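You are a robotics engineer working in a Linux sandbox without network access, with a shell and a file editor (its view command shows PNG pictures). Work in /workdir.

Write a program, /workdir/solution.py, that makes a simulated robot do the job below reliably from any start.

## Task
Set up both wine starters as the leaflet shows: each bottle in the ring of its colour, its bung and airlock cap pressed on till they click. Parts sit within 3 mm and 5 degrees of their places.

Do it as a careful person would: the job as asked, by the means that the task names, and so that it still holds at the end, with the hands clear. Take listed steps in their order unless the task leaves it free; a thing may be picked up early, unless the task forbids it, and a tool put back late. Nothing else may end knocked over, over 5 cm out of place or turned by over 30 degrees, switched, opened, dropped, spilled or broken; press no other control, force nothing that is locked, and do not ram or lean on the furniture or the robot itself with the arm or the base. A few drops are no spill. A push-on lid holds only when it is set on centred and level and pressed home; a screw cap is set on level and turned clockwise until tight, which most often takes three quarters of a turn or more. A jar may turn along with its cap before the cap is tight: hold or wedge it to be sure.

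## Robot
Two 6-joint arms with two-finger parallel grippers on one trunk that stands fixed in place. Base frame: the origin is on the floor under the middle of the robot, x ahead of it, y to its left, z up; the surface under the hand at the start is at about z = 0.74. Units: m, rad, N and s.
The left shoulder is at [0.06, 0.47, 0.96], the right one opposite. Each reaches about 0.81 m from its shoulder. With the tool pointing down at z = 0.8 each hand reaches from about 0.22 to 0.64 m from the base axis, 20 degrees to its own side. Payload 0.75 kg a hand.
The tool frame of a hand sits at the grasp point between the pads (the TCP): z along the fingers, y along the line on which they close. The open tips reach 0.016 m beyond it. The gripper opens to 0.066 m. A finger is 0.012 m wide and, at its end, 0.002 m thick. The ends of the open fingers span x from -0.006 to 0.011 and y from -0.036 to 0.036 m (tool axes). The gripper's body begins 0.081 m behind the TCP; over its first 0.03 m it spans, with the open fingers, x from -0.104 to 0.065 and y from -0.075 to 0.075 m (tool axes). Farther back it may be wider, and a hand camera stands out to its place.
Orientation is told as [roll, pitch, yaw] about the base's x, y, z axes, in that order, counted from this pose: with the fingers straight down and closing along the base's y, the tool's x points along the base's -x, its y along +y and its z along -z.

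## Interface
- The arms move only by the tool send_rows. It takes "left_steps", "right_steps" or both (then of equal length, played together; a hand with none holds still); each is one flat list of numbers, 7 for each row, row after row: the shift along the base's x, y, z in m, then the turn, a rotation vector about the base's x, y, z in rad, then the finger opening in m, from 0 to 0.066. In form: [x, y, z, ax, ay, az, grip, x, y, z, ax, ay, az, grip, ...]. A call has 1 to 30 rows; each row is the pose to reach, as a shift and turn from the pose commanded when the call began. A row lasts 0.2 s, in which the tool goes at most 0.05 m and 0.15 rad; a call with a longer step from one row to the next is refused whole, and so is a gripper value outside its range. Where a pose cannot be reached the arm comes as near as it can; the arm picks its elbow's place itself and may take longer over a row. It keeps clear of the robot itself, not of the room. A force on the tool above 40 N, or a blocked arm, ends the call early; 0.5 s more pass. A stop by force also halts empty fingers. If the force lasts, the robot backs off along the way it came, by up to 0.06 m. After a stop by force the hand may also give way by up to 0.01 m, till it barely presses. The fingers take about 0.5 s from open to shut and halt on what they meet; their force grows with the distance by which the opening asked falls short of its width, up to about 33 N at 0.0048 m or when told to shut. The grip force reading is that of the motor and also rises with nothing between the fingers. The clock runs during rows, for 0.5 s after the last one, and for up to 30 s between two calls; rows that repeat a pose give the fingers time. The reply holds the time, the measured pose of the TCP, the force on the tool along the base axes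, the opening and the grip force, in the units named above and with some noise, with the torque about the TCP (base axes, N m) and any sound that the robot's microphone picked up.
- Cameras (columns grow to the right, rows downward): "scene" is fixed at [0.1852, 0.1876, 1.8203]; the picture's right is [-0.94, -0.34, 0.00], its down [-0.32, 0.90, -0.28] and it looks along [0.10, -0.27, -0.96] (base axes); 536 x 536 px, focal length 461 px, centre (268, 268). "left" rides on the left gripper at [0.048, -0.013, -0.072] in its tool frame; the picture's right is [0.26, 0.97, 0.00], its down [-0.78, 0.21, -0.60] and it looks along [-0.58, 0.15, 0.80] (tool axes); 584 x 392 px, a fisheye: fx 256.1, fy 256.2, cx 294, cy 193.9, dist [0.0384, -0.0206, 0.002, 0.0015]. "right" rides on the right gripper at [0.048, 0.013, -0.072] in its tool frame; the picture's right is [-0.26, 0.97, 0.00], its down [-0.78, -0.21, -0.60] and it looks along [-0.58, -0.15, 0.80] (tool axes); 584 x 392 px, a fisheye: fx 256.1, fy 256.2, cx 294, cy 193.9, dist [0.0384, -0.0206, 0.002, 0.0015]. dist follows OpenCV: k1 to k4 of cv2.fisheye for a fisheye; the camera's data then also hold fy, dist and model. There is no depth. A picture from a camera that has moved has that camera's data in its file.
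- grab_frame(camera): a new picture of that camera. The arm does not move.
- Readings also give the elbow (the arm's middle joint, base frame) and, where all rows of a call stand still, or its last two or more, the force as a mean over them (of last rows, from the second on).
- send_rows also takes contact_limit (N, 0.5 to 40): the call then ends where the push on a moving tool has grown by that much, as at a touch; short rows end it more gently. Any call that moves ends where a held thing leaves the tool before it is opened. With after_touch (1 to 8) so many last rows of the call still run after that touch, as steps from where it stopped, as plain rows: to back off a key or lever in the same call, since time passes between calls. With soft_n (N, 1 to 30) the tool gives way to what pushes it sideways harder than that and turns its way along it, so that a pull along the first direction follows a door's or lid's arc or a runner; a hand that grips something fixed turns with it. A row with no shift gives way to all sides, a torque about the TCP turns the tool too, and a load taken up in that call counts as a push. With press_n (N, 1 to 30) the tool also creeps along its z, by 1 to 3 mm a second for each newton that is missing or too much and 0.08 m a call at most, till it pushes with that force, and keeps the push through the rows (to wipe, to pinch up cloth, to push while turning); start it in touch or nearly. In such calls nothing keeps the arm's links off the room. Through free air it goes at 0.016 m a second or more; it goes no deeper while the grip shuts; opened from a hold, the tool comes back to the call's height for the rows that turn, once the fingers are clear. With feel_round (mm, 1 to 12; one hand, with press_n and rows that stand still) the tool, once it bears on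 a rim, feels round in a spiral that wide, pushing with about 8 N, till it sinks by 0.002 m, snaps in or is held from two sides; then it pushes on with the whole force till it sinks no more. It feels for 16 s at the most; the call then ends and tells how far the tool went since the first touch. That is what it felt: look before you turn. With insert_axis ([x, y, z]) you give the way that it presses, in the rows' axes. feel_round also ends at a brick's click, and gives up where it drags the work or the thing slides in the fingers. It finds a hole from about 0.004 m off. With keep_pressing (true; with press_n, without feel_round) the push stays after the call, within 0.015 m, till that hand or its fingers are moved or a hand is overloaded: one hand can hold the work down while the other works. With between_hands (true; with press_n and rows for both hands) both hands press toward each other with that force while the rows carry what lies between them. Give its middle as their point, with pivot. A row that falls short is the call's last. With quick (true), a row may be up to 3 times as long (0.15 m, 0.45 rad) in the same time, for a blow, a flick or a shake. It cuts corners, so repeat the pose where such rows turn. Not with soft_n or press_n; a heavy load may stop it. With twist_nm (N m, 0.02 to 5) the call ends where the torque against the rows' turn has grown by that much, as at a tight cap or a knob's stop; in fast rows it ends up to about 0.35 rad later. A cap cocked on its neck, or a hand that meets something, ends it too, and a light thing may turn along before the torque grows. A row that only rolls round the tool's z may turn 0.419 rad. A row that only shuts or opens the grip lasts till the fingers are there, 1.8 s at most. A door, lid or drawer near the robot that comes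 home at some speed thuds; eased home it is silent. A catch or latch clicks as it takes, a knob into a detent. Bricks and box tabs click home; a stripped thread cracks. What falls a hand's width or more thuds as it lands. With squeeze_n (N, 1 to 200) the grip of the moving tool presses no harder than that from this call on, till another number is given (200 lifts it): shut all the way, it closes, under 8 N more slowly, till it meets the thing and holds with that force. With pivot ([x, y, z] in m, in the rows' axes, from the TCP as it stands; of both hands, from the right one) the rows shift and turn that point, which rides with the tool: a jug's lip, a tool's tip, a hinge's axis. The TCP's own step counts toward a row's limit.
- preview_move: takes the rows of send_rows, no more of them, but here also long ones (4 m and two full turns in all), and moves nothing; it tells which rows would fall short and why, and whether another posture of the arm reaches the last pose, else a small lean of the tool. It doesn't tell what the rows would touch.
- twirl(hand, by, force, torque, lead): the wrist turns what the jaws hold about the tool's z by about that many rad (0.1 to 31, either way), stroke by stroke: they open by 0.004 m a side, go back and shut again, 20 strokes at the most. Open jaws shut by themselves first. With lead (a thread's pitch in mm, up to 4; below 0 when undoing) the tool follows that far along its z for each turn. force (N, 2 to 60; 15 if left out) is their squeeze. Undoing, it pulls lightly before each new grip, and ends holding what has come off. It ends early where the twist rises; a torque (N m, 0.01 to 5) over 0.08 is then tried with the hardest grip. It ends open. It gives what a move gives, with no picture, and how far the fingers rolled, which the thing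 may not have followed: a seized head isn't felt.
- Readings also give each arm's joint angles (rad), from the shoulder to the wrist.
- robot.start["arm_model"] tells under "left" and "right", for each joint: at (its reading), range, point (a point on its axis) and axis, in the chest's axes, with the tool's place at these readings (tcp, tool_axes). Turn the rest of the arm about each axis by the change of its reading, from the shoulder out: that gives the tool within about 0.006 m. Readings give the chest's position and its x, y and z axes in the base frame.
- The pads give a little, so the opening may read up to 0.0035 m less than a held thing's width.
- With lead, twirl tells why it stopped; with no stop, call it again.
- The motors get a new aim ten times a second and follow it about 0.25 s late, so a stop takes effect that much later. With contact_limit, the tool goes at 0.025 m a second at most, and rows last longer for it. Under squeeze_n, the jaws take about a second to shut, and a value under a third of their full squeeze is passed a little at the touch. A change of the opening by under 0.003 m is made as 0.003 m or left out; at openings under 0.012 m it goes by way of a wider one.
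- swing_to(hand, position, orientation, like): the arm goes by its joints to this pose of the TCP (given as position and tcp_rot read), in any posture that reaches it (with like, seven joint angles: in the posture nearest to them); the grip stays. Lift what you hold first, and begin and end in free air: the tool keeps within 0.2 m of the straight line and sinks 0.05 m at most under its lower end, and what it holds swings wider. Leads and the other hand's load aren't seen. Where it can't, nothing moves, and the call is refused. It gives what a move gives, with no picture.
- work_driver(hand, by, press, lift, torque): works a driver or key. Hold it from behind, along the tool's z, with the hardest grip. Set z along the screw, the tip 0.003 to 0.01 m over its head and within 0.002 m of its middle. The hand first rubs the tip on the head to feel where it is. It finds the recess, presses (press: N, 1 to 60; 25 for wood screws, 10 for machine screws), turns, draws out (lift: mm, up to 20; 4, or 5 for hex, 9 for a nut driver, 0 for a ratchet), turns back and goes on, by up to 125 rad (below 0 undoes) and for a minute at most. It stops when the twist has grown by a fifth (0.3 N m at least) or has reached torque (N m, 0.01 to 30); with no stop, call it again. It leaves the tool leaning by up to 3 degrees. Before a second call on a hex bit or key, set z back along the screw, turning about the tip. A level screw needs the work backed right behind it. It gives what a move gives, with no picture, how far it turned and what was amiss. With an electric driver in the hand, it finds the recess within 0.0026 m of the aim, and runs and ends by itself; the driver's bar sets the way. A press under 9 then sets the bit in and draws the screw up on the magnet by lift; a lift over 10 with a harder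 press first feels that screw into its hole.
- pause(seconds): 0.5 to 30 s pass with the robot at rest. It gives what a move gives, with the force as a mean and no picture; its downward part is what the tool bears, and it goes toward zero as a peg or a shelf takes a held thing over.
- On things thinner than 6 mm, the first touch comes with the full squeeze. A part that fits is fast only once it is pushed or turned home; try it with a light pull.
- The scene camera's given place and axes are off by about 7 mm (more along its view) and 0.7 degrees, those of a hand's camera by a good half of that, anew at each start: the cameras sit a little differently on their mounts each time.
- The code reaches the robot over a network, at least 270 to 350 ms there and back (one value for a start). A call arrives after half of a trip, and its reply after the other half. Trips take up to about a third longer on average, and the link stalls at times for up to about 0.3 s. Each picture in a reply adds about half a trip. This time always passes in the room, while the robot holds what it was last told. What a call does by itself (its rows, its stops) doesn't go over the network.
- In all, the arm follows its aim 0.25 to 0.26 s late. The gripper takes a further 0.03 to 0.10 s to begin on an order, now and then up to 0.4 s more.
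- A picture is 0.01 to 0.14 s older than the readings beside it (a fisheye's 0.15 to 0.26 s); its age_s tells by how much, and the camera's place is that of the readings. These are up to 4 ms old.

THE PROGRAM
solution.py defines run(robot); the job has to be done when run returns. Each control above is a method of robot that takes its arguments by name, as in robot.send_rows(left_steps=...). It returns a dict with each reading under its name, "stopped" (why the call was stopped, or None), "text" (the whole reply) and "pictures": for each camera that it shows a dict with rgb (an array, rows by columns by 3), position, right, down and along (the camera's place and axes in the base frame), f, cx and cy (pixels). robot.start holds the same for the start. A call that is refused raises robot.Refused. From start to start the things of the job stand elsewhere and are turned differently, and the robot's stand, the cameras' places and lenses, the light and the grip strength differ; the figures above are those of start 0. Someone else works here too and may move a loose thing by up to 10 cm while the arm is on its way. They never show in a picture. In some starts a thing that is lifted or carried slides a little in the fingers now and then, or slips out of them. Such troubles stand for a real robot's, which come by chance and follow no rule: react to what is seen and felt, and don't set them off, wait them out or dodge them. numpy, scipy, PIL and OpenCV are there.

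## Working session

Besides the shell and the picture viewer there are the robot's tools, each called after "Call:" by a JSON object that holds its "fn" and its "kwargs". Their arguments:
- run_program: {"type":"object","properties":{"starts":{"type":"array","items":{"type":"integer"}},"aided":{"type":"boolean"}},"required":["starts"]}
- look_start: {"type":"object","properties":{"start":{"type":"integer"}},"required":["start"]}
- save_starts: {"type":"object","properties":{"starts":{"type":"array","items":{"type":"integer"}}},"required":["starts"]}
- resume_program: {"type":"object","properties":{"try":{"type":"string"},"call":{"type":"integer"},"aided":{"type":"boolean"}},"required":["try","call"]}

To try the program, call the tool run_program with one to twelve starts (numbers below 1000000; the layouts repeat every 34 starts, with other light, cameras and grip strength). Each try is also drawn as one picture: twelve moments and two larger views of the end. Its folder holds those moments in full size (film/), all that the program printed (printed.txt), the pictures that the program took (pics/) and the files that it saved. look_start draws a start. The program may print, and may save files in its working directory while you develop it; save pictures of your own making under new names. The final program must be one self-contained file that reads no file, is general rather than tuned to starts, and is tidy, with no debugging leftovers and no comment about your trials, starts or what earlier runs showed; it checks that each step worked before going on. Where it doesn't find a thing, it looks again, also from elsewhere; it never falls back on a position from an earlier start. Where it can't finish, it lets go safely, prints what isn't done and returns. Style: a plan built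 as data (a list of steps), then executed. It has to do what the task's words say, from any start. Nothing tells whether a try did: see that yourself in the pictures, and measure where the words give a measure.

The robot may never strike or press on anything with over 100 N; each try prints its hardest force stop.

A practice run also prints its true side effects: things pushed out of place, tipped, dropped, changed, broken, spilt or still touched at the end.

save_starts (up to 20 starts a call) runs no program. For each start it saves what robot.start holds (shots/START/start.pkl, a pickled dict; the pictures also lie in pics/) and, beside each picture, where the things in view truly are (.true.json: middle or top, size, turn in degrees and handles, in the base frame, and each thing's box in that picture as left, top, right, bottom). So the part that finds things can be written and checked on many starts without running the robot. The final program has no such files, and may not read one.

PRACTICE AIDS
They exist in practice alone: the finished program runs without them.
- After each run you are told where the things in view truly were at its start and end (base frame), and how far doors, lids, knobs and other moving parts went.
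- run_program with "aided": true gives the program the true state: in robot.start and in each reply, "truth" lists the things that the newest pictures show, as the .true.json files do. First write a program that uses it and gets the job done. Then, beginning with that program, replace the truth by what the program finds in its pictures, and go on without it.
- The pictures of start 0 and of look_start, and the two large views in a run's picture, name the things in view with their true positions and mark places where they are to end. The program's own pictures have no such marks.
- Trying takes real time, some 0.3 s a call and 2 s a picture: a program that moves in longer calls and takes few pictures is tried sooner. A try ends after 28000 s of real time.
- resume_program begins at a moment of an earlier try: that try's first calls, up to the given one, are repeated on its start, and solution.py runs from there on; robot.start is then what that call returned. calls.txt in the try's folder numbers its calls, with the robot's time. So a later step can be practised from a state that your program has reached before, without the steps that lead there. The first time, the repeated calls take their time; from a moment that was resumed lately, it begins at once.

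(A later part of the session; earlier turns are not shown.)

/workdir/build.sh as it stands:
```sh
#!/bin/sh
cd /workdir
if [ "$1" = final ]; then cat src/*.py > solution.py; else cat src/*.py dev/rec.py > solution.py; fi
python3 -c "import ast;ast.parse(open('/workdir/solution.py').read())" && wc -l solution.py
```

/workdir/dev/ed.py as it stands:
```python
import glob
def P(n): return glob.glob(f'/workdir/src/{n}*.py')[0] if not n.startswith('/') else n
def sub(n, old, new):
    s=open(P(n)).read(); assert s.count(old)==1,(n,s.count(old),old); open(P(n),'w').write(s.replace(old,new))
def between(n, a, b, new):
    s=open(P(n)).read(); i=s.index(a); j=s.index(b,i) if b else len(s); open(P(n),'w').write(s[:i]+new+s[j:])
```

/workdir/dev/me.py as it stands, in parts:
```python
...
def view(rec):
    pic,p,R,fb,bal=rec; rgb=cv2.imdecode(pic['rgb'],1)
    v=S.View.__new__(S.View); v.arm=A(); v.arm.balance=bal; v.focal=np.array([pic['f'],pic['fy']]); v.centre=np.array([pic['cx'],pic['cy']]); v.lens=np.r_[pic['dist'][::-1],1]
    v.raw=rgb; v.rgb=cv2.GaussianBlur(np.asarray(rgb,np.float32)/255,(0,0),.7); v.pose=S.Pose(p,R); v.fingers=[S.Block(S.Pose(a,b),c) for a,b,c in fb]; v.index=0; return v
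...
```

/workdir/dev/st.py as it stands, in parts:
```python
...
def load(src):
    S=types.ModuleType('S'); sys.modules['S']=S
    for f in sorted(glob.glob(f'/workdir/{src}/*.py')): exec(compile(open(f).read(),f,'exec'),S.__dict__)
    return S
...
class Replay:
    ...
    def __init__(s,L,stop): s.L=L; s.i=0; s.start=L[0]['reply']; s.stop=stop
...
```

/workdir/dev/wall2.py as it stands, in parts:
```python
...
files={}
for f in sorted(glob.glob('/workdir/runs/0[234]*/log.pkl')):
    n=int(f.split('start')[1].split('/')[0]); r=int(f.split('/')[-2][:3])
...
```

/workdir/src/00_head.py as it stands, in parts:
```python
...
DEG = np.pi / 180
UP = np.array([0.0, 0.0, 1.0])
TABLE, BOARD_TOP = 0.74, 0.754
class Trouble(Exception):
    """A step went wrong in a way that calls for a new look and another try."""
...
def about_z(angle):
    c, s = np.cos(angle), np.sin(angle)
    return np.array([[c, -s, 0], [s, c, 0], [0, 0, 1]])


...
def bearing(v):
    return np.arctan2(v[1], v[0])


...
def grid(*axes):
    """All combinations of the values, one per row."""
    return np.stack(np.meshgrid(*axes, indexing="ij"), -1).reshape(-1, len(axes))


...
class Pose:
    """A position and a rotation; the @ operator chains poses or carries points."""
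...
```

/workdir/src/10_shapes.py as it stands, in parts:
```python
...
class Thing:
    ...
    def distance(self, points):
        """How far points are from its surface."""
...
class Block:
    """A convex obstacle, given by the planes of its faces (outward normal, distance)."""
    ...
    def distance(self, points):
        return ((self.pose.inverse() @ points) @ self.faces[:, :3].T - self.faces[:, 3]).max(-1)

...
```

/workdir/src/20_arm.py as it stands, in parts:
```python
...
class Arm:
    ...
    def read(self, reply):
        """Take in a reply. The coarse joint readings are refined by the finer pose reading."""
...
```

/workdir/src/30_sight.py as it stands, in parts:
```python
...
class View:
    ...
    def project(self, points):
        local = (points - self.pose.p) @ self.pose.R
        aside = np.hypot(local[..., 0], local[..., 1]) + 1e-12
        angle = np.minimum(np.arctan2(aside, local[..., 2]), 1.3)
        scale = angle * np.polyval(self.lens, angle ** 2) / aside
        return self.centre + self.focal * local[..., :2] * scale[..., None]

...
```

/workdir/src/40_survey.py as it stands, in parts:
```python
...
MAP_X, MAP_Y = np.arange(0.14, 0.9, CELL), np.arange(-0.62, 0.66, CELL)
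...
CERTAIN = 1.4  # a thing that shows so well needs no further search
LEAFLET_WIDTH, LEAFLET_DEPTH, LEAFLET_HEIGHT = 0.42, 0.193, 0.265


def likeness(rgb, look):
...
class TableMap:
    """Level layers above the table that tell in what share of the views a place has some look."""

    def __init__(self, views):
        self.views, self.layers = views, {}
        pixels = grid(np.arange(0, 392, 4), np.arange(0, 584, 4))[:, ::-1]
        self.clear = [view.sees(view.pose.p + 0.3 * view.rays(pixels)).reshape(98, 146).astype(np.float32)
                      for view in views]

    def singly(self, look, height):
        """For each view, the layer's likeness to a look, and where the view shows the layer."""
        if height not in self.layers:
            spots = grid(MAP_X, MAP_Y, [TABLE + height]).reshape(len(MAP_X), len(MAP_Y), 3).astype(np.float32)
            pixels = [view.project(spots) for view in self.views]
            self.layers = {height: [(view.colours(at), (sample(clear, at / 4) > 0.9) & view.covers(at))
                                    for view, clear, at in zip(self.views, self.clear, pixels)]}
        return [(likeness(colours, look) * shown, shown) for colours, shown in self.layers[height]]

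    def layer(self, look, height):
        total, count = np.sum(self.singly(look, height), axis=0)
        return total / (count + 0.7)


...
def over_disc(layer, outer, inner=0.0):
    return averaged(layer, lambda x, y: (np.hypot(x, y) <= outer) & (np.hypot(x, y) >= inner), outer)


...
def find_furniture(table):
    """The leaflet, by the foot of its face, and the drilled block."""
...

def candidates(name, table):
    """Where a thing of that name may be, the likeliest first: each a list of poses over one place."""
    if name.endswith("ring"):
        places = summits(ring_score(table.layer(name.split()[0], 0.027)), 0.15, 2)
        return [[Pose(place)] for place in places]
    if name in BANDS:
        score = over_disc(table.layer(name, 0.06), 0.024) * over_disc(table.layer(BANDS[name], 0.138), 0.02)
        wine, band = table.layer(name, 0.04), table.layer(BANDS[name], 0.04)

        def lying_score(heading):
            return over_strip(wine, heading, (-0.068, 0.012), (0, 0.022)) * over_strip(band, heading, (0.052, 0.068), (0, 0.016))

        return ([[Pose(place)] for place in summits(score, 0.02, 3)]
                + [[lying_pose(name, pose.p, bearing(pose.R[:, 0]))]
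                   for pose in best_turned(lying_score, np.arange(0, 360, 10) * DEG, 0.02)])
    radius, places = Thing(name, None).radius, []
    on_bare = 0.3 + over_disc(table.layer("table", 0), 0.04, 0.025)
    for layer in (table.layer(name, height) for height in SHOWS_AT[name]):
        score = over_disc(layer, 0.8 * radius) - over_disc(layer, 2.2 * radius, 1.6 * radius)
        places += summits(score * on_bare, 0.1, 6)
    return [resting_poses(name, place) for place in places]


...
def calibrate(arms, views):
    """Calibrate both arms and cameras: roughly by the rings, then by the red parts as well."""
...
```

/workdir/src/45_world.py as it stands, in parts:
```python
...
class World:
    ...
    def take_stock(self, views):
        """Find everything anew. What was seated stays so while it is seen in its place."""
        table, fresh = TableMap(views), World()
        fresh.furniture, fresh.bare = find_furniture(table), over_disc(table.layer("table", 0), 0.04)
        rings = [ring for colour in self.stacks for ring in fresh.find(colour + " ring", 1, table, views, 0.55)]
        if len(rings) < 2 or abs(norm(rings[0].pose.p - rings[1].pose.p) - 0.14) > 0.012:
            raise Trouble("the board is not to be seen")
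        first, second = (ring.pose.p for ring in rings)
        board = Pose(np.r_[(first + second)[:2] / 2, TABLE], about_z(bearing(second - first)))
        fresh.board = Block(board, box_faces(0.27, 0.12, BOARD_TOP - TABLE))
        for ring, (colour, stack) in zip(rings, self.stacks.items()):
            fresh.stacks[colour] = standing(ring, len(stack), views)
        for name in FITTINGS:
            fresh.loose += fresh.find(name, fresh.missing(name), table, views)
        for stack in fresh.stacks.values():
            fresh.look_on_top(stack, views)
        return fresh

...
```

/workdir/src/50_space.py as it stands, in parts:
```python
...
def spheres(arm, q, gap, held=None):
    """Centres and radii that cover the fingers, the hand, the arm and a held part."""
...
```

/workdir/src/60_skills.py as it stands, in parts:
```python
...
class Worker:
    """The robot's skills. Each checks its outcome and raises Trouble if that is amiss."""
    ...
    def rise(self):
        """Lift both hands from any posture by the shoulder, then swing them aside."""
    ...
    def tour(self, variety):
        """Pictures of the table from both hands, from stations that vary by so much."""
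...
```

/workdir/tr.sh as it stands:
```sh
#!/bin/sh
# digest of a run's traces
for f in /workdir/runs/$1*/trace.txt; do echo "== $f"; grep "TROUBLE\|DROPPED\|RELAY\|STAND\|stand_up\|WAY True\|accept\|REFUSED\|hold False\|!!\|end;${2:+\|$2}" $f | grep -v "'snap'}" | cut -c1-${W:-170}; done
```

```bash
cd /workdir/dev; python3 - <<'EOF'
from ed import *
sub('40','''    def __init__(self, views):
        self.views, self.layers = views, {}
''','''    def __init__(self, views, xs=MAP_X, ys=MAP_Y):
        self.views, self.layers = views, {}
        self.spots = grid(xs, ys, [TABLE]).reshape(len(xs), len(ys), 3)
''')
sub('40','''            spots = grid(MAP_X, MAP_Y, [TABLE + height]).reshape(len(MAP_X), len(MAP_Y), 3).astype(np.float32)
            pixels = [view.project(spots) for view in self.views]
''','''            pixels = [view.project(self.spots + height * UP) for view in self.views]
''')
sub('40','''def candidates(name, table):''','''def find_walls(views):
    """Those sides of the least rectangle round the table's top beyond which it is pale."""
    room = TableMap(views, np.arange(0, 1.3, 0.01), np.arange(-0.9, 0.9, 0.01))
    top, pale = room.spots[ndimage.binary_opening(room.layer("table", 0) > 0.4, iterations=3)], room.layer("paper", 0)
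    if len(top) == 0:
        raise Trouble("the table is not to be seen")
    heading = min(np.arange(90) * DEG, key=lambda heading: np.ptp(top @ about_z(heading), axis=0)[:2].prod())
    for axes in map(about_z, heading + np.arange(4) * 90 * DEG):
        (out, along, _), (outs, alongs, _) = np.moveaxis(room.spots @ axes, -1, 0), (top @ axes).T
        beyond = (np.abs(out - outs.max() - 0.09) < 0.05) & (along > alongs.min()) & (along < alongs.max())
        SHARES.append((round(np.degrees(bearing(axes[:, 0]))), round(outs.max(), 2), round(pale[beyond].sum() / (beyond.sum() + 1), 2)))
        if pale[beyond].sum() > 0.35 * beyond.sum():
            yield Block(Pose(TABLE * UP, axes), np.array([[-1, 0, 0, -outs.max() - 0.03], [0, 0, -1, 0]]))


def candidates(name, table):''')
sub('45','''        fresh.furniture, fresh.bare = find_furniture(table), over_disc(table.layer("table", 0), 0.04)
''','''        fresh.furniture = [*find_furniture(table), *find_walls(views)]
        fresh.bare = over_disc(table.layer("table", 0), 0.04)
''')
EOF
cat > wall6.py <<'EOF'
from st import *
S=load('src'); import os
files={}
for f in sorted(glob.glob('/workdir/runs/0[234]*/log.pkl')):
    n=int(f.split('start')[1].split('/')[0]); r=int(f.split('/')[-2][:3])
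    if r>=29 and r!=42: files[n]=f
for n,f in sorted(files.items()):
    if n%2!=int(sys.argv[1]) or n<41: continue
    L=pickle.load(open(f,'rb')); R=Replay(L,10**6); w=S.Worker(R); S.SHARES=[]
    try:
        w.rise(); V=w.tour(0); S.calibrate(w.arms,V)
    except (End,S.Trouble) as e: print(f,'END',repr(e)); continue
    W=list(S.find_walls(V))
    # least clearance of the arms to the walls over the recorded run
    worst=(9,); 
    for i,e in enumerate(L):
        r=e.get('reply',{})
        if 'left_joint angles' in r and e['name']!='pause':
            for a in w.arms:
                a.read(r); c,rad=S.spheres(a,a.q,a.gap); d=min((b.distance(c)-rad).min() for b in W)
                worst=min(worst,(round(float(d),3),a.side,i))
    print(n,len(W),*(f'{a}:{b} {c}' for a,b,c in sorted(S.SHARES)),worst,sep=' | ',flush=True)
EOF
(python3 wall6.py 0 >o1.txt & python3 wall6.py 1 > o2.txt; wait); sort -n o1.txt o2.txt
```

```text
41 | 2 | -90:0.61 0.64 | 0:0.9 0.75 | 90:0.61 0.0 | 180:-0.18 0.03 | (0.009, 'right', 697)
42 | 2 | -90:0.62 0.64 | 0:0.87 0.76 | 90:0.61 0.0 | 180:-0.19 0.04 | (0.018, 'right', 449)
43 | 2 | -179:-0.2 0.02 | -89:0.63 0.68 | 1:0.91 0.61 | 91:0.61 0.0 | (0.092, 'right', 456)
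44 | 2 | -90:0.62 0.7 | 0:0.85 0.76 | 90:0.61 0.0 | 180:-0.18 0.04 | (0.091, 'right', 31)
45 | 2 | -90:0.62 0.66 | 0:0.91 0.74 | 90:0.61 0.0 | 180:-0.19 0.02 | (-0.006, 'right', 577)
46 | 2 | -91:0.61 0.77 | -1:1.01 0.77 | 89:0.62 0.0 | 179:-0.28 0.04 | (0.089, 'right', 31)
47 | 2 | -90:0.67 0.67 | 0:0.96 0.74 | 90:0.57 0.0 | 180:-0.22 0.03 | (0.118, 'right', 342)
48 | 2 | -90:0.62 0.75 | 0:0.95 0.79 | 90:0.61 0.0 | 180:-0.23 0.03 | (0.091, 'right', 247)
49 | 2 | -91:0.67 0.71 | -1:0.96 0.73 | 89:0.57 0.0 | 179:-0.23 0.02 | (0.01, 'right', 316)
50 | 2 | -179:-0.2 0.04 | -89:0.63 0.71 | 1:0.91 0.78 | 91:0.61 0.0 | (0.097, 'right', 31)
51 | 2 | -90:0.62 0.7 | 0:0.9 0.65 | 90:0.61 0.0 | 180:-0.19 0.03 | (0.091, 'right', 31)
52 | 2 | -90:0.62 0.72 | 0:0.91 0.77 | 90:0.61 0.0 | 180:-0.19 0.06 | (0.007, 'right', 288)
53 | 2 | -90:0.62 0.7 | 0:0.91 0.72 | 90:0.61 0.0 | 180:-0.19 0.03 | (0.092, 'right', 31)
54 | 2 | -90:0.62 0.65 | 0:0.91 0.74 | 90:0.61 0.0 | 180:-0.19 0.03 | (0.06, 'right', 512)
55 | 2 | -90:0.67 0.73 | 0:0.96 0.79 | 90:0.56 0.0 | 180:-0.24 0.03 | (0.143, 'right', 31)
56 | 2 | -179:-0.2 0.03 | -89:0.64 0.74 | 1:0.91 0.65 | 91:0.61 0.01 | (0.107, 'right', 31)
57 | 2 | -179:-0.22 0.03 | -89:0.63 0.72 | 1:0.95 0.78 | 91:0.61 0.0 | (-0.004, 'right', 425)
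58 | 2 | -179:-0.19 0.04 | -89:0.64 0.77 | 1:0.91 0.62 | 91:0.61 0.01 | (0.107, 'right', 31)
59 | 2 | -135:-0.13 0.25 | -45:0.76 0.86 | 45:0.86 0.64 | 135:0.47 0.0 | (0.054, 'right', 473)
60 | 2 | -90:0.61 0.66 | 0:0.9 0.68 | 90:0.61 0.0 | 180:-0.19 0.03 | (0.075, 'right', 503)
61 | 2 | -179:-0.21 0.04 | -89:0.69 0.68 | 1:0.92 0.64 | 91:0.56 0.0 | (0.131, 'right', 331)
62 | 2 | -179:-0.2 0.02 | -89:0.64 0.7 | 1:0.91 0.76 | 91:0.61 0.0 | (0.101, 'right', 393)
63 | 2 | -179:-0.22 0.02 | -89:0.67 0.64 | 1:0.86 0.74 | 91:0.56 0.0 | (0.146, 'right', 31)
64 | 2 | -90:0.61 0.65 | 0:0.86 0.73 | 90:0.62 0.0 | 180:-0.19 0.03 | (0.055, 'right', 503)
65 | 2 | -90:0.62 0.65 | 0:0.85 0.69 | 90:0.61 0.0 | 180:-0.18 0.07 | (0.061, 'right', 520)
66 | 2 | -179:-0.18 0.04 | -89:0.73 0.59 | 1:0.92 0.74 | 91:0.51 0.0 | (0.106, 'right', 485)
67 | 2 | -90:0.66 0.59 | 0:0.91 0.7 | 90:0.56 0.0 | 180:-0.21 0.02 | (0.132, 'right', 31)
68 | 2 | -90:0.62 0.69 | 0:0.91 0.67 | 90:0.6 0.0 | 180:-0.2 0.03 | (-0.004, 'right', 274)
69 | 2 | -90:0.62 0.66 | 0:0.91 0.72 | 90:0.61 0.01 | 180:-0.19 0.03 | (0.088, 'right', 105)
70 | 2 | -90:0.66 0.6 | 0:0.9 0.78 | 90:0.57 0.01 | 180:-0.21 0.03 | (0.058, 'right', 557)
71 | 2 | -90:0.62 0.71 | 0:1.0 0.71 | 90:0.61 0.0 | 180:-0.28 0.03 | (0.093, 'right', 31)
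72 | 2 | -90:0.62 0.72 | 0:0.95 0.73 | 90:0.61 0.01 | 180:-0.23 0.02 | (0.092, 'right', 31)
73 | 2 | -90:0.62 0.72 | 0:0.96 0.43 | 90:0.61 0.0 | 180:-0.23 0.04 | (0.093, 'right', 31)
74 | 2 | -91:0.67 0.62 | -1:0.95 0.62 | 89:0.57 0.0 | 179:-0.23 0.02 | (0.139, 'right', 31)
```

```bash
cd /workdir/dev; python3 - <<'EOF'
from ed import *
between('40','def find_walls','def candidates','''def find_walls(views):
    """Those sides of the least rectangle round the table's top beyond which it is pale."""
    room = TableMap(views, np.arange(0, 1.3, 0.01), np.arange(-0.9, 0.9, 0.01))
    top, pale = room.spots[ndimage.binary_opening(room.layer("table", 0) > 0.4, iterations=3)], room.layer("paper", 0)
    if len(top) == 0:
        raise Trouble("the table is not to be seen")
    heading = min(np.arange(90) * DEG, key=lambda heading: np.ptp(top @ about_z(heading), axis=0)[:2].prod())
    for axes in map(about_z, heading + np.arange(4) * 90 * DEG):
        (_, first, _), (edge, last, _) = (top @ axes).min(0), (top @ axes).max(0)
        out, along, _ = np.moveaxis(room.spots @ axes, -1, 0)
        beyond = (np.abs(out - edge - 0.09) < 0.05) & (along > first) & (along < last)
        if edge > 0 and pale[beyond].sum() > 0.35 * beyond.sum():
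            yield Block(Pose(TABLE * UP, axes), np.array([[-1, 0, 0, -edge - WALL_GAP], [0, 0, -1, 0]]))


''')
sub('40','''LEAFLET_WIDTH, LEAFLET_DEPTH, LEAFLET_HEIGHT = 0.42, 0.193, 0.265
''','''LEAFLET_WIDTH, LEAFLET_DEPTH, LEAFLET_HEIGHT = 0.42, 0.193, 0.265
WALL_GAP = 0.03  # between the table and a wall
''')
EOF
cd ..; diff -r src src_bak8; ./build.sh
```

```text
diff -r src/40_survey.py src_bak8/40_survey.py
91d90
< WALL_GAP = 0.03  # between the table and a wall
109c108
<     def __init__(self, views, xs=MAP_X, ys=MAP_Y):
---
>     def __init__(self, views):
111d109
<         self.spots = grid(xs, ys, [TABLE]).reshape(len(xs), len(ys), 3)
119c117,118
<             pixels = [view.project(self.spots + height * UP) for view in self.views]
---
>             spots = grid(MAP_X, MAP_Y, [TABLE + height]).reshape(len(MAP_X), len(MAP_Y), 3).astype(np.float32)
>             pixels = [view.project(spots) for view in self.views]
184,198d182
< 
< 
< def find_walls(views):
<     """Those sides of the least rectangle round the table's top beyond which it is pale."""
<     room = TableMap(views, np.arange(0, 1.3, 0.01), np.arange(-0.9, 0.9, 0.01))
<     top, pale = room.spots[ndimage.binary_opening(room.layer("table", 0) > 0.4, iterations=3)], room.layer("paper", 0)
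<     if len(top) == 0:
<         raise Trouble("the table is not to be seen")
<     heading = min(np.arange(90) * DEG, key=lambda heading: np.ptp(top @ about_z(heading), axis=0)[:2].prod())
<     for axes in map(about_z, heading + np.arange(4) * 90 * DEG):
<         (_, first, _), (edge, last, _) = (top @ axes).min(0), (top @ axes).max(0)
<         out, along, _ = np.moveaxis(room.spots @ axes, -1, 0)
<         beyond = (np.abs(out - edge - 0.09) < 0.05) & (along > first) & (along < last)
<         if edge > 0 and pale[beyond].sum() > 0.35 * beyond.sum():
<             yield Block(Pose(TABLE * UP, axes), np.array([[-1, 0, 0, -edge - WALL_GAP], [0, 0, -1, 0]]))
diff -r src/45_world.py src_bak8/45_world.py
125,126c125
<         fresh.furniture = [*find_furniture(table), *find_walls(views)]
<         fresh.bare = over_disc(table.layer("table", 0), 0.04)
---
>         fresh.furniture, fresh.bare = find_furniture(table), over_disc(table.layer("table", 0), 0.04)
2145 solution.py
```

Call:
{"fn": "run_program", "kwargs": {"starts": [41,42,45,49,52,57,68,59], "aided": true}}

```text
start 41: the program ran to its end; ended at 1280 s after 697 calls; force stops 0; side effects: none; picture: runs/043_start41/film.png
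truly, at the start (base frame, m): bottle board middle [0.531, -0.026, 0.756], turned -112.0 degrees; plum starter bottle middle [0.335, 0.342, 0.819], turned -111.0 degrees; airlock middle [0.369, -0.014, 0.779], turned -31.0 degrees; airlock bell middle [0.402, -0.445, 0.755], turned -172.0 degrees; apple starter bottle middle [0.302, 0.066, 0.819], turned -174.0 degrees; airlock middle [0.58, -0.243, 0.779], turned -25.0 degrees; airlock bell middle [0.403, -0.232, 0.755], turned -180.0 degrees; bored bung middle [0.42, 0.196, 0.754], turned -94.0 degrees; airlock cap middle [0.352, -0.094, 0.746], turned -119.0 degrees; bored bung middle [0.632, 0.278, 0.754], turned -134.0 degrees; airlock cap middle [0.226, -0.119, 0.746], turned -163.0 degrees; drilled block middle [0.485, -0.275, 0.754], turned -90.0 degrees; starters leaflet middle [0.753, -0.045, 0.873], turned -88.0 degrees
truly, at the end (base frame, m): bottle board middle [0.531, -0.027, 0.756], turned -112.0 degrees; plum starter bottle middle [0.561, 0.037, 0.833], turned 170.0 degrees; airlock middle [0.561, 0.037, 0.94], turned -51.0 degrees; airlock bell middle [0.51, -0.093, 0.951], turned 98.0 degrees; apple starter bottle middle [0.51, -0.093, 0.833], turned 157.0 degrees; airlock middle [0.51, -0.093, 0.94], turned 16.0 degrees; airlock bell middle [0.562, 0.037, 0.951], turned -100.0 degrees; bored bung middle [0.51, -0.093, 0.91], turned 165.0 degrees; airlock cap middle [0.561, 0.037, 0.976], turned -59.0 degrees; bored bung middle [0.561, 0.037, 0.911], turned -122.0 degrees; airlock cap middle [0.51, -0.093, 0.976], turned 48.0 degrees
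Trouble with the bung at the yellow ring: the bung is not where it was
Both wine starters are set up.

start 42: the program ran to its end; ended at 1118 s after 603 calls; force stops 0; side effects: none; picture: runs/043_start42/film.png
truly, at the start (base frame, m): bottle board middle [0.34, 0.018, 0.756], turned -94.0 degrees; plum starter bottle middle [0.531, 0.388, 0.819], turned -28.0 degrees; airlock middle [0.473, -0.145, 0.779], turned 73.0 degrees; airlock bell middle [0.264, -0.41, 0.755], turned 57.0 degrees; apple starter bottle middle [0.491, 0.212, 0.819], turned 163.0 degrees; airlock middle [0.485, 0.069, 0.779], turned -74.0 degrees; airlock bell middle [0.546, -0.426, 0.755], turned -66.0 degrees; bored bung middle [0.341, 0.264, 0.754], turned -4.0 degrees; airlock cap middle [0.263, -0.333, 0.746], turned 172.0 degrees; bored bung middle [0.214, 0.003, 0.754], turned -95.0 degrees; airlock cap middle [0.525, -0.262, 0.746], turned 149.0 degrees; drilled block middle [0.435, -0.275, 0.754], turned -90.0 degrees; starters leaflet middle [0.708, 0.068, 0.873], turned -97.0 degrees
truly, at the end (base frame, m): bottle board middle [0.34, 0.018, 0.756], turned -94.0 degrees; plum starter bottle middle [0.349, 0.087, 0.833], turned -67.0 degrees; airlock middle [0.341, -0.052, 0.94], turned 124.0 degrees; airlock bell middle [0.348, 0.086, 0.951], turned -3.0 degrees; apple starter bottle middle [0.34, -0.052, 0.833], turned 134.0 degrees; airlock middle [0.349, 0.087, 0.94], turned -43.0 degrees; airlock bell middle [0.341, -0.051, 0.951], turned 84.0 degrees; bored bung middle [0.349, 0.087, 0.91], turned 73.0 degrees; airlock cap middle [0.341, -0.051, 0.976], turned 101.0 degrees; bored bung middle [0.34, -0.052, 0.911], turned 132.0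 degrees; airlock cap middle [0.349, 0.087, 0.976], turned 99.0 degrees; drilled block middle [0.435, -0.275, 0.754], turned -90.0 degrees
Both wine starters are set up.

start 45: the program ran to its end; ended at 1731 s after 927 calls; force stops 0; side effects: none; picture: runs/043_start45/film.png
truly, at the start (base frame, m): bottle board middle [0.446, -0.056, 0.756], turned -178.0 degrees; plum starter bottle middle [0.574, 0.321, 0.819], turned -97.0 degrees; airlock middle [0.552, -0.173, 0.779], turned 125.0 degrees; airlock bell middle [0.271, -0.04, 0.755], turned -27.0 degrees; apple starter bottle middle [0.528, 0.214, 0.819], turned 11.0 degrees; airlock middle [0.506, -0.414, 0.779], turned -128.0 degrees; airlock bell middle [0.305, -0.162, 0.755], turned -145.0 degrees; bored bung middle [0.359, 0.201, 0.754], turned 11.0 degrees; airlock cap middle [0.367, -0.364, 0.746], turned -149.0 degrees; bored bung middle [0.337, 0.078, 0.754], turned -44.0 degrees; airlock cap middle [0.298, -0.447, 0.746], turned 42.0 degrees; drilled block middle [0.485, -0.275, 0.754], turned -90.0 degrees; starters leaflet middle [0.73, -0.029, 0.873], turned -88.0 degrees
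truly, at the end (base frame, m): bottle board middle [0.446, -0.056, 0.756], turned -178.0 degrees; plum starter bottle middle [0.517, -0.059, 0.833], turned -143.0 degrees; airlock middle [0.517, -0.059, 0.94], turned 126.0 degrees; airlock bell middle [0.375, -0.066, 0.951], turned -13.0 degrees; apple starter bottle middle [0.376, -0.063, 0.833], turned -6.0 degrees; airlock middle [0.376, -0.064, 0.94], turned 114.0 degrees; airlock bell middle [0.518, -0.06, 0.951], turned 145.0 degrees; bored bung middle [0.517, -0.059, 0.911], turned 135.0 degrees; airlock cap middle [0.517, -0.059, 0.976], turned 121.0 degrees; bored bung middle [0.376, -0.064, 0.911], turned 55.0 degrees; airlock cap middle [0.376, -0.064, 0.976], turned -23.0 degrees
Trouble with the plum bottle at the purple ring: the left arm was stopped in row 9 (left hand): the held thing left the tool; the commanded pose is now the measured one
Trouble with the plum bottle at the purple ring: the left arm was stopped in row 6 (left hand): the held thing left the tool; the commanded pose is now the measured one
Trouble with the airlock at the yellow ring: the right arm was stopped in row 10 (right hand): the held thing left the tool; the commanded pose is now the measured one
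Both wine starters are set up.

start 49: the program ran to its end; ended at 1180 s after 648 calls; force stops 0; side effects: none; picture: runs/043_start49/film.png
truly, at the start (base frame, m): bottle board middle [0.541, -0.031, 0.756], turned 133.0 degrees; plum starter bottle middle [0.489, 0.373, 0.819], turned -167.0 degrees; airlock middle [0.297, -0.48, 0.779], turned -164.0 degrees; airlock bell middle [0.421, -0.438, 0.755], turned -170.0 degrees; apple starter bottle middle [0.437, 0.26, 0.819], turned -111.0 degrees; airlock middle [0.675, -0.273, 0.779], turned -179.0 degrees; airlock bell middle [0.397, -0.377, 0.755], turned 71.0 degrees; bored bung middle [0.354, 0.017, 0.754], turned 164.0 degrees; airlock cap middle [0.285, -0.408, 0.746], turned -140.0 degrees; bored bung middle [0.354, 0.167, 0.754], turned 31.0 degrees; airlock cap middle [0.369, -0.23, 0.746], turned -139.0 degrees; drilled block middle [0.535, -0.325, 0.754], turned -90.0 degrees
truly, at the end (base frame, m): bottle board middle [0.542, -0.031, 0.756], turned 133.0 degrees; plum starter bottle middle [0.587, -0.086, 0.833], turned 79.0 degrees; airlock middle [0.587, -0.086, 0.94], turned -39.0 degrees; airlock bell middle [0.587, -0.085, 0.951], turned 105.0 degrees; apple starter bottle middle [0.492, 0.016, 0.833], turned -112.0 degrees; airlock middle [0.492, 0.017, 0.94], turned -127.0 degrees; airlock bell middle [0.494, 0.016, 0.951], turned -149.0 degrees; bored bung middle [0.587, -0.086, 0.911], turned -176.0 degrees; airlock cap middle [0.587, -0.086, 0.976], turned 138.0 degrees; bored bung middle [0.492, 0.016, 0.91], turned -99.0 degrees; airlock cap middle [0.492, 0.017, 0.976], turned -6.0 degrees
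Both wine starters are set up.

start 52: the program ran to its end; ended at 1153 s after 622 calls; force stops 0; side effects: none; picture: runs/043_start52/film.png
truly, at the start (base frame, m): bottle board middle [0.425, 0.027, 0.756], turned -102.0 degrees; plum starter bottle middle [0.527, 0.444, 0.819], turned 75.0 degrees; airlock middle [0.407, -0.363, 0.779], turned -51.0 degrees; airlock bell middle [0.548, -0.146, 0.755], turned 40.0 degrees; apple starter bottle middle [0.482, 0.244, 0.819], turned 130.0 degrees; airlock middle [0.251, -0.414, 0.779], turned -83.0 degrees; airlock bell middle [0.262, -0.127, 0.755], turned -141.0 degrees; bored bung middle [0.32, 0.258, 0.754], turned 72.0 degrees; airlock cap middle [0.56, -0.212, 0.746], turned -119.0 degrees; bored bung middle [0.248, -0.018, 0.754], turned 74.0 degrees; airlock cap middle [0.337, -0.178, 0.746], turned 68.0 degrees; drilled block middle [0.485, -0.275, 0.754], turned -90.0 degrees; starters leaflet middle [0.726, -0.071, 0.873], turned -88.0 degrees
truly, at the end (base frame, m): bottle board middle [0.425, 0.027, 0.756], turned -102.0 degrees; plum starter bottle middle [0.444, 0.094, 0.833], turned 35.0 degrees; airlock middle [0.444, 0.094, 0.94], turned 106.0 degrees; airlock bell middle [0.413, -0.047, 0.951], turned 31.0 degrees; apple starter bottle middle [0.413, -0.043, 0.833], turned 102.0 degrees; airlock middle [0.413, -0.044, 0.94], turned -163.0 degrees; airlock bell middle [0.445, 0.094, 0.951], turned -79.0 degrees; bored bung middle [0.444, 0.093, 0.911], turned -168.0 degrees; airlock cap middle [0.413, -0.045, 0.977], turned -99.0 degrees; bored bung middle [0.413, -0.043, 0.911], turned 147.0 degrees; airlock cap middle [0.444, 0.094, 0.976], turned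 178.0 degrees
Both wine starters are set up.

start 57: the program ran to its end; ended at 1411 s after 724 calls; force stops 0; side effects: none; picture: runs/043_start57/film.png
truly, at the start (base frame, m): bottle board middle [0.552, 0.095, 0.756], turned 5.0 degrees; plum starter bottle middle [0.522, 0.252, 0.819], turned -19.0 degrees; airlock middle [0.474, -0.172, 0.779], turned -86.0 degrees; airlock bell middle [0.484, -0.388, 0.755], turned -20.0 degrees; apple starter bottle middle [0.34, 0.042, 0.819], turned 127.0 degrees; airlock middle [0.591, -0.142, 0.779], turned -41.0 degrees; airlock bell middle [0.71, -0.332, 0.755], turned 127.0 degrees; bored bung middle [0.429, 0.29, 0.754], turned 103.0 degrees; airlock cap middle [0.37, -0.232, 0.746], turned 93.0 degrees; bored bung middle [0.463, -0.019, 0.754], turned 7.0 degrees; airlock cap middle [0.42, -0.306, 0.746], turned 179.0 degrees; drilled block middle [0.535, -0.275, 0.754], turned -90.0 degrees
truly, at the end (base frame, m): bottle board middle [0.552, 0.094, 0.756], turned 5.0 degrees; plum starter bottle middle [0.483, 0.092, 0.833], turned -38.0 degrees; airlock middle [0.483, 0.092, 0.94], turned -5.0 degrees; apple starter bottle middle [0.622, 0.104, 0.833], turned 129.0 degrees; airlock middle [0.623, 0.104, 0.94], turned 121.0 degrees; airlock bell middle [0.624, 0.102, 0.951], turned -52.0 degrees; bored bung middle [0.622, 0.104, 0.911], turned -146.0 degrees; airlock cap middle [0.623, 0.104, 0.976], turned 132.0 degrees; bored bung middle [0.483, 0.092, 0.91], turned -23.0 degrees; airlock cap middle [0.483, 0.092, 0.976], turned -40.0 degrees
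Both wine starters are set up.

start 68: the program ran to its end; ended at 1186 s after 634 calls; force stops 0; side effects: none; picture: runs/043_start68/film.png
truly, at the start (base frame, m): bottle board middle [0.399, -0.058, 0.756], turned 28.0 degrees; plum starter bottle middle [0.45, 0.349, 0.819], turned 39.0 degrees; airlock middle [0.286, -0.235, 0.779], turned -111.0 degrees; airlock bell middle [0.464, 0.117, 0.755], turned 177.0 degrees; apple starter bottle middle [0.409, 0.231, 0.819], turned -175.0 degrees; airlock middle [0.464, -0.456, 0.758], turned 16.0 degrees; airlock bell middle [0.345, -0.317, 0.755], turned -178.0 degrees; bored bung middle [0.233, 0.11, 0.754], turned 120.0 degrees; airlock cap middle [0.269, -0.4, 0.746], turned -110.0 degrees; bored bung middle [0.606, 0.183, 0.754], turned 100.0 degrees; airlock cap middle [0.625, -0.126, 0.746], turned 101.0 degrees; drilled block middle [0.45, -0.309, 0.754], turned -76.0 degrees
truly, at the end (base frame, m): bottle board middle [0.4, -0.058, 0.756], turned 28.0 degrees; plum starter bottle middle [0.337, -0.089, 0.833], turned -2.0 degrees; airlock middle [0.459, -0.023, 0.94], turned 151.0 degrees; airlock bell middle [0.46, -0.024, 0.951], turned -123.0 degrees; apple starter bottle middle [0.459, -0.022, 0.833], turned 175.0 degrees; airlock middle [0.336, -0.088, 0.94], turned 106.0 degrees; airlock bell middle [0.336, -0.088, 0.951], turned -58.0 degrees; bored bung middle [0.337, -0.089, 0.91], turned -120.0 degrees; airlock cap middle [0.336, -0.088, 0.976], turned 31.0 degrees; bored bung middle [0.459, -0.022, 0.911], turned 97.0 degrees; airlock cap middle [0.459, -0.024, 0.977], turned 102.0 degrees; drilled block middle [0.45, -0.309, 0.754], turned -76.0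 degrees
Both wine starters are set up.

start 59: the program ran to its end; ended at 1391 s after 660 calls; force stops 0; side effects: none; picture: runs/043_start59/film.png
truly, at the start (base frame, m): bottle board middle [0.417, 0.188, 0.756], turned -168.0 degrees; plum starter bottle middle [0.281, 0.509, 0.819], turned -58.0 degrees; airlock middle [0.51, -0.106, 0.779], turned -159.0 degrees; airlock bell middle [0.442, -0.049, 0.755], turned -107.0 degrees; apple starter bottle middle [0.278, 0.016, 0.819], turned 168.0 degrees; airlock middle [0.426, -0.189, 0.779], turned 116.0 degrees; airlock bell middle [0.5, -0.216, 0.755], turned 126.0 degrees; bored bung middle [0.314, 0.337, 0.754], turned -126.0 degrees; airlock cap middle [0.348, -0.071, 0.746], turned -95.0 degrees; bored bung middle [0.214, 0.4, 0.754], turned 170.0 degrees; airlock cap middle [0.592, -0.092, 0.746], turned -87.0 degrees; starters leaflet middle [0.581, 0.407, 0.873], turned -42.0 degrees; drilled block middle [0.608, 0.007, 0.754], turned -45.0 degrees
truly, at the end (base frame, m): bottle board middle [0.417, 0.189, 0.756], turned -168.0 degrees; plum starter bottle middle [0.487, 0.199, 0.833], turned -153.0 degrees; airlock middle [0.51, -0.106, 0.779], turned -159.0 degrees; airlock bell middle [0.442, -0.049, 0.755], turned -107.0 degrees; apple starter bottle middle [0.348, 0.17, 0.833], turned 75.0 degrees; airlock middle [0.426, -0.189, 0.779], turned 116.0 degrees; airlock bell middle [0.5, -0.216, 0.755], turned 126.0 degrees; bored bung middle [0.488, 0.199, 0.911], turned -27.0 degrees; airlock cap middle [0.348, -0.071, 0.746], turned -95.0 degrees; bored bung middle [0.199, 0.381, 0.757], turned -166.0 degrees; airlock cap middle [0.592, -0.092, 0.746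], turned -87.0 degrees; starters leaflet middle [0.581, 0.407, 0.873], turned -42.0 degrees
Trouble with the plum bottle at the purple ring: the left arm was stopped in row 10 (left hand): the held thing left the tool; the commanded pose is now the measured one
Trouble with the apple bottle at the yellow ring: the left arm was stopped in row 8 (left hand): the held thing left the tool; the commanded pose is now the measured one
Trouble with the bung at the purple ring: the left arm was stopped in row 6 (left hand): the held thing left the tool; the commanded pose is now the measured one
Trouble with the bung at the yellow ring: no bung is in sight and in reach
Trouble with the bung at the yellow ring: no bung is in sight and in reach
Trouble with the bung at the yellow ring: no bung is in sight and in reach
Trouble with the bung at the yellow ring: no bung is in sight and in reach
Trouble with the bung at the yellow ring: no bung is in sight and in reach
Trouble with the bung at the yellow ring: no bung is in sight and in reach
Not done: bung at the yellow ring; airlock at the purple ring; airlock at the yellow ring; bell at the purple ring; bell at the yellow ring; cap at the purple ring; cap at the yellow ring
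```

```bash
cd /workdir; cp -r src src_bak9; W=230 ./tr.sh 043_start59 'stock\|PICK' | tail -32 | cut -c1-420
```

```text
[72 138s]    !! {'stopped': 'stopped in row 10 (left hand): the held thing left the tool; the commanded pose is now the measured one', 'stopped in row 10 (left hand)': 'the held thing left the tool; the commanded pose is now the m
[73 139s] TROUBLE in advance : the left arm was stopped in row 10 (left hand): the held thing left the tool; the commanded pose is now the measured one
[75 140s]   hold False pad-on-part h136.5 r0.6 tilt0.6 gap0.0 true [  4.6  -3.8 -48. ] tilt 0
[126 237s] stock purple ring[482,203,753] yellow ring[345,173,755] plum bottle[271,511,742] apple bottle[276,19,740] bung[207,402,740] bung[308,340,740] airlock[426,-184,737] airlock[510,-101,739] bell[439,-44,739] bell[499,-211,7
[126 237s] PICK plum bottle left cost 0.4 pitch 18 [271.1 511.3 741.6]
[179 335s]   accept
[180 342s] PICK apple bottle left cost 0.0 pitch 18 [275.7  18.6 739.7]
[196 370s]    !! {'stopped': 'stopped in row 8 (left hand): the held thing left the tool; the commanded pose is now the measured one', 'stopped in row 8 (left hand)': 'the held thing left the tool; the commanded pose is now the me
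[197 371s] TROUBLE in advance : the left arm was stopped in row 8 (left hand): the held thing left the tool; the commanded pose is now the measured one
[199 372s]   hold False pad-on-part h137.7 r1.3 tilt1.5 gap0.0 true [  0.8   7.2 -47.7] tilt 0
[253 473s] stock purple ring[481,204,753] plum bottle[483,204,753] yellow ring[344,173,756] apple bottle[276,25,740] bung[207,402,740] bung[308,340,740] airlock[427,-184,738] airlock[510,-101,739] bell[500,-211,740] bell[440,-45,7
[253 473s] PICK apple bottle left cost 0.1 pitch 18 [275.5  24.5 740.2]
[308 572s]   accept
[309 579s] PICK bung left cost 0.0 pitch 40 [207.2 401.9 740.1]
[328 614s]    !! {'stopped': 'stopped in row 6 (left hand): the held thing left the tool; the commanded pose is now the measured one', 'stopped in row 6 (left hand)': 'the held thing left the tool; the commanded pose is now the me
[329 615s] TROUBLE in seat : the left arm was stopped in row 6 (left hand): the held thing left the tool; the commanded pose is now the measured one
[331 616s]   hold False pad-on-part h27.4 r1.5 tilt9.7 gap0.0 
[378 699s] stock purple ring[481,204,754] plum bottle[483,204,753] yellow ring[344,174,753] apple bottle[343,173,752] bung[308,340,739] bung[193,397,750]z0.40 airlock[426,-184,738] airlock[509,-101,739] bell[499,-211,740] bell[440
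[378 699s] PICK bung left cost 0.7 pitch 35 [307.9 340.  739.4]
[432 828s]   accept
[433 836s] TROUBLE in choose : no bung is in sight and in reach
[481 951s] stock purple ring[482,204,752] plum bottle[484,203,752] bung[484,203,894] yellow ring[345,174,754] apple bottle[344,173,753] bung[193,397,749]z0.40 airlock[426,-185,738] airlock[510,-101,740] bell[499,-211,740] bell[439
[481 951s] TROUBLE in choose : no bung is in sight and in reach
[528 1064s] stock purple ring[481,204,753] plum bottle[483,203,752] bung[484,203,894] yellow ring[344,174,754] apple bottle[343,173,753] bung[193,397,749]z0.39 airlock[426,-184,738] airlock[509,-101,740] bell[500,-211,740] bell[43
[528 1064s] TROUBLE in choose : no bung is in sight and in reach
[572 1170s] stock purple ring[482,204,753] plum bottle[483,203,753] bung[484,203,895] yellow ring[345,174,754] apple bottle[344,174,753] bung[194,397,750]z0.39 airlock[426,-185,738] airlock[510,-101,739] bell[499,-211,739] bell[43
[572 1170s] TROUBLE in choose : no bung is in sight and in reach
[616 1278s] stock purple ring[482,205,754] plum bottle[485,203,753] bung[484,203,895] yellow ring[345,174,753] apple bottle[344,173,752] bung[193,397,750]z0.42 airlock[427,-185,737] airlock[510,-100,737] bell[500,-211,739] bell[44
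[616 1278s] TROUBLE in choose : no bung is in sight and in reach
[660 1390s] stock purple ring[481,204,754] plum bottle[484,203,753] bung[484,203,895] yellow ring[344,174,754] apple bottle[343,173,754] bung[194,396,750]z0.41 airlock[425,-184,738] airlock[509,-101,739] bell[499,-211,740] bell[43
[660 1390s] TROUBLE in choose : no bung is in sight and in reach
[660 1390s] end; cpu 511
```

View /workdir/runs/043_start59/film.png

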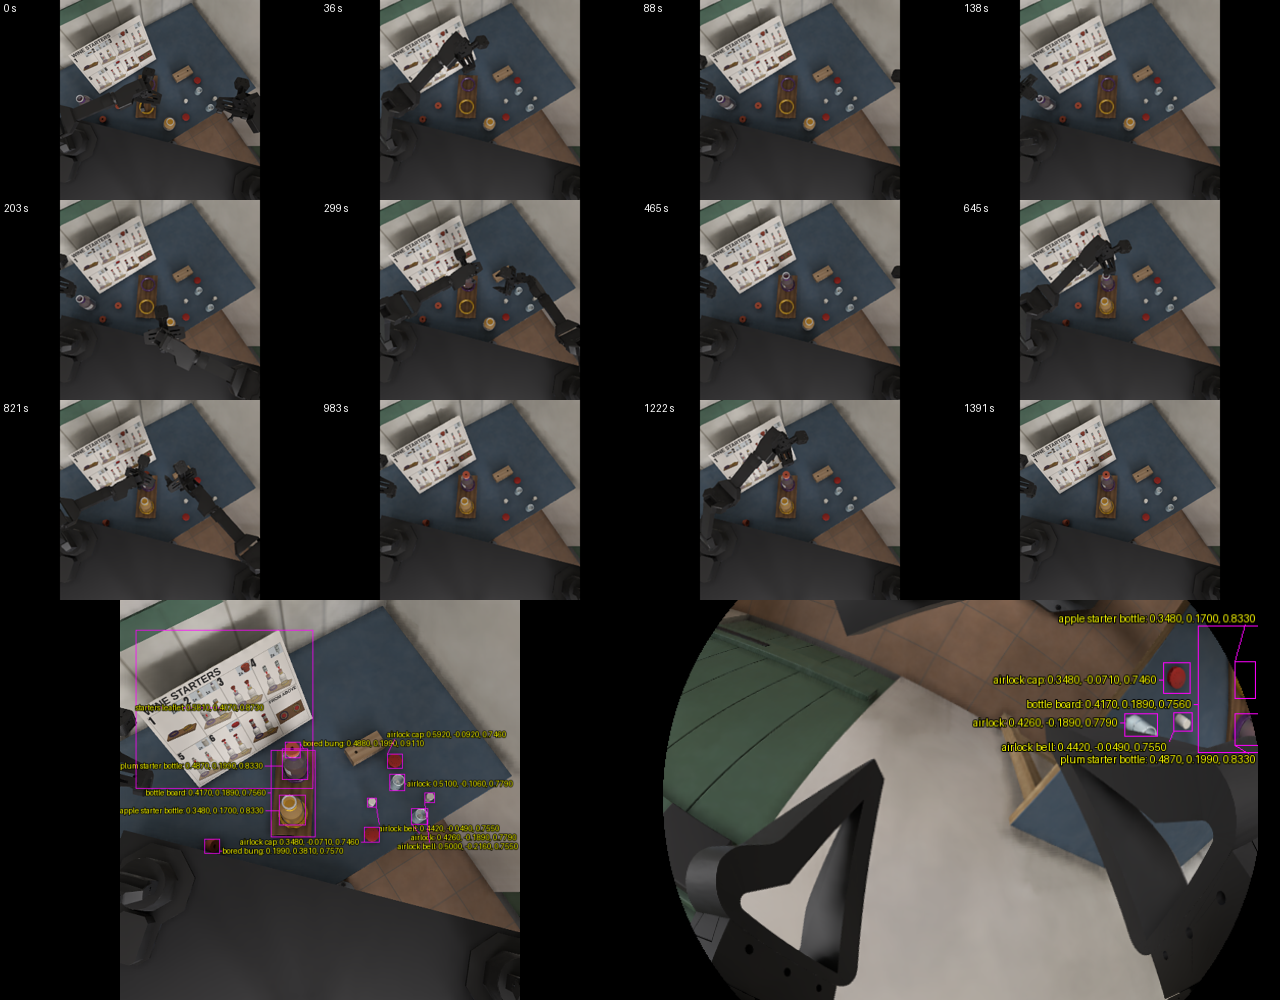

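```bash
cd /workdir && cat build.sh && ./build.sh final && wc -l solution.py && python3 -m pyflakes solution.py 2>/dev/null; python3 -c "import ast;ast.parse(open('solution.py').read())"; grep -n "truth\|open(\|pickle\|start 0\|trial" solution.py | head -20
```

```text
#!/bin/sh
cd /workdir
if [ "$1" = final ]; then cat src/*.py > solution.py; else cat src/*.py dev/rec.py > solution.py; fi
python3 -c "import ast;ast.parse(open('/workdir/solution.py').read())" && wc -l solution.py
2036 solution.py
2036 solution.py
635:        """How strongly the colour falls off outward at pixels (trials by points)."""
690:    """The motion that brings things near their places in the pictures, by ever finer random trials.
696:        trials = np.vstack([best, best[np.arange(count) % len(best)] + steps])
697:        shifts, turns = np.split((trials @ motions.T)[:, None], 2, axis=2)
698:        score = inertia * sum(map(len, shown)) * np.exp(-4 * norm(trials) ** 2) - 0.5 * norm(trials) ** 2
702:        best = trials[np.argsort(-score)[:8]]
```

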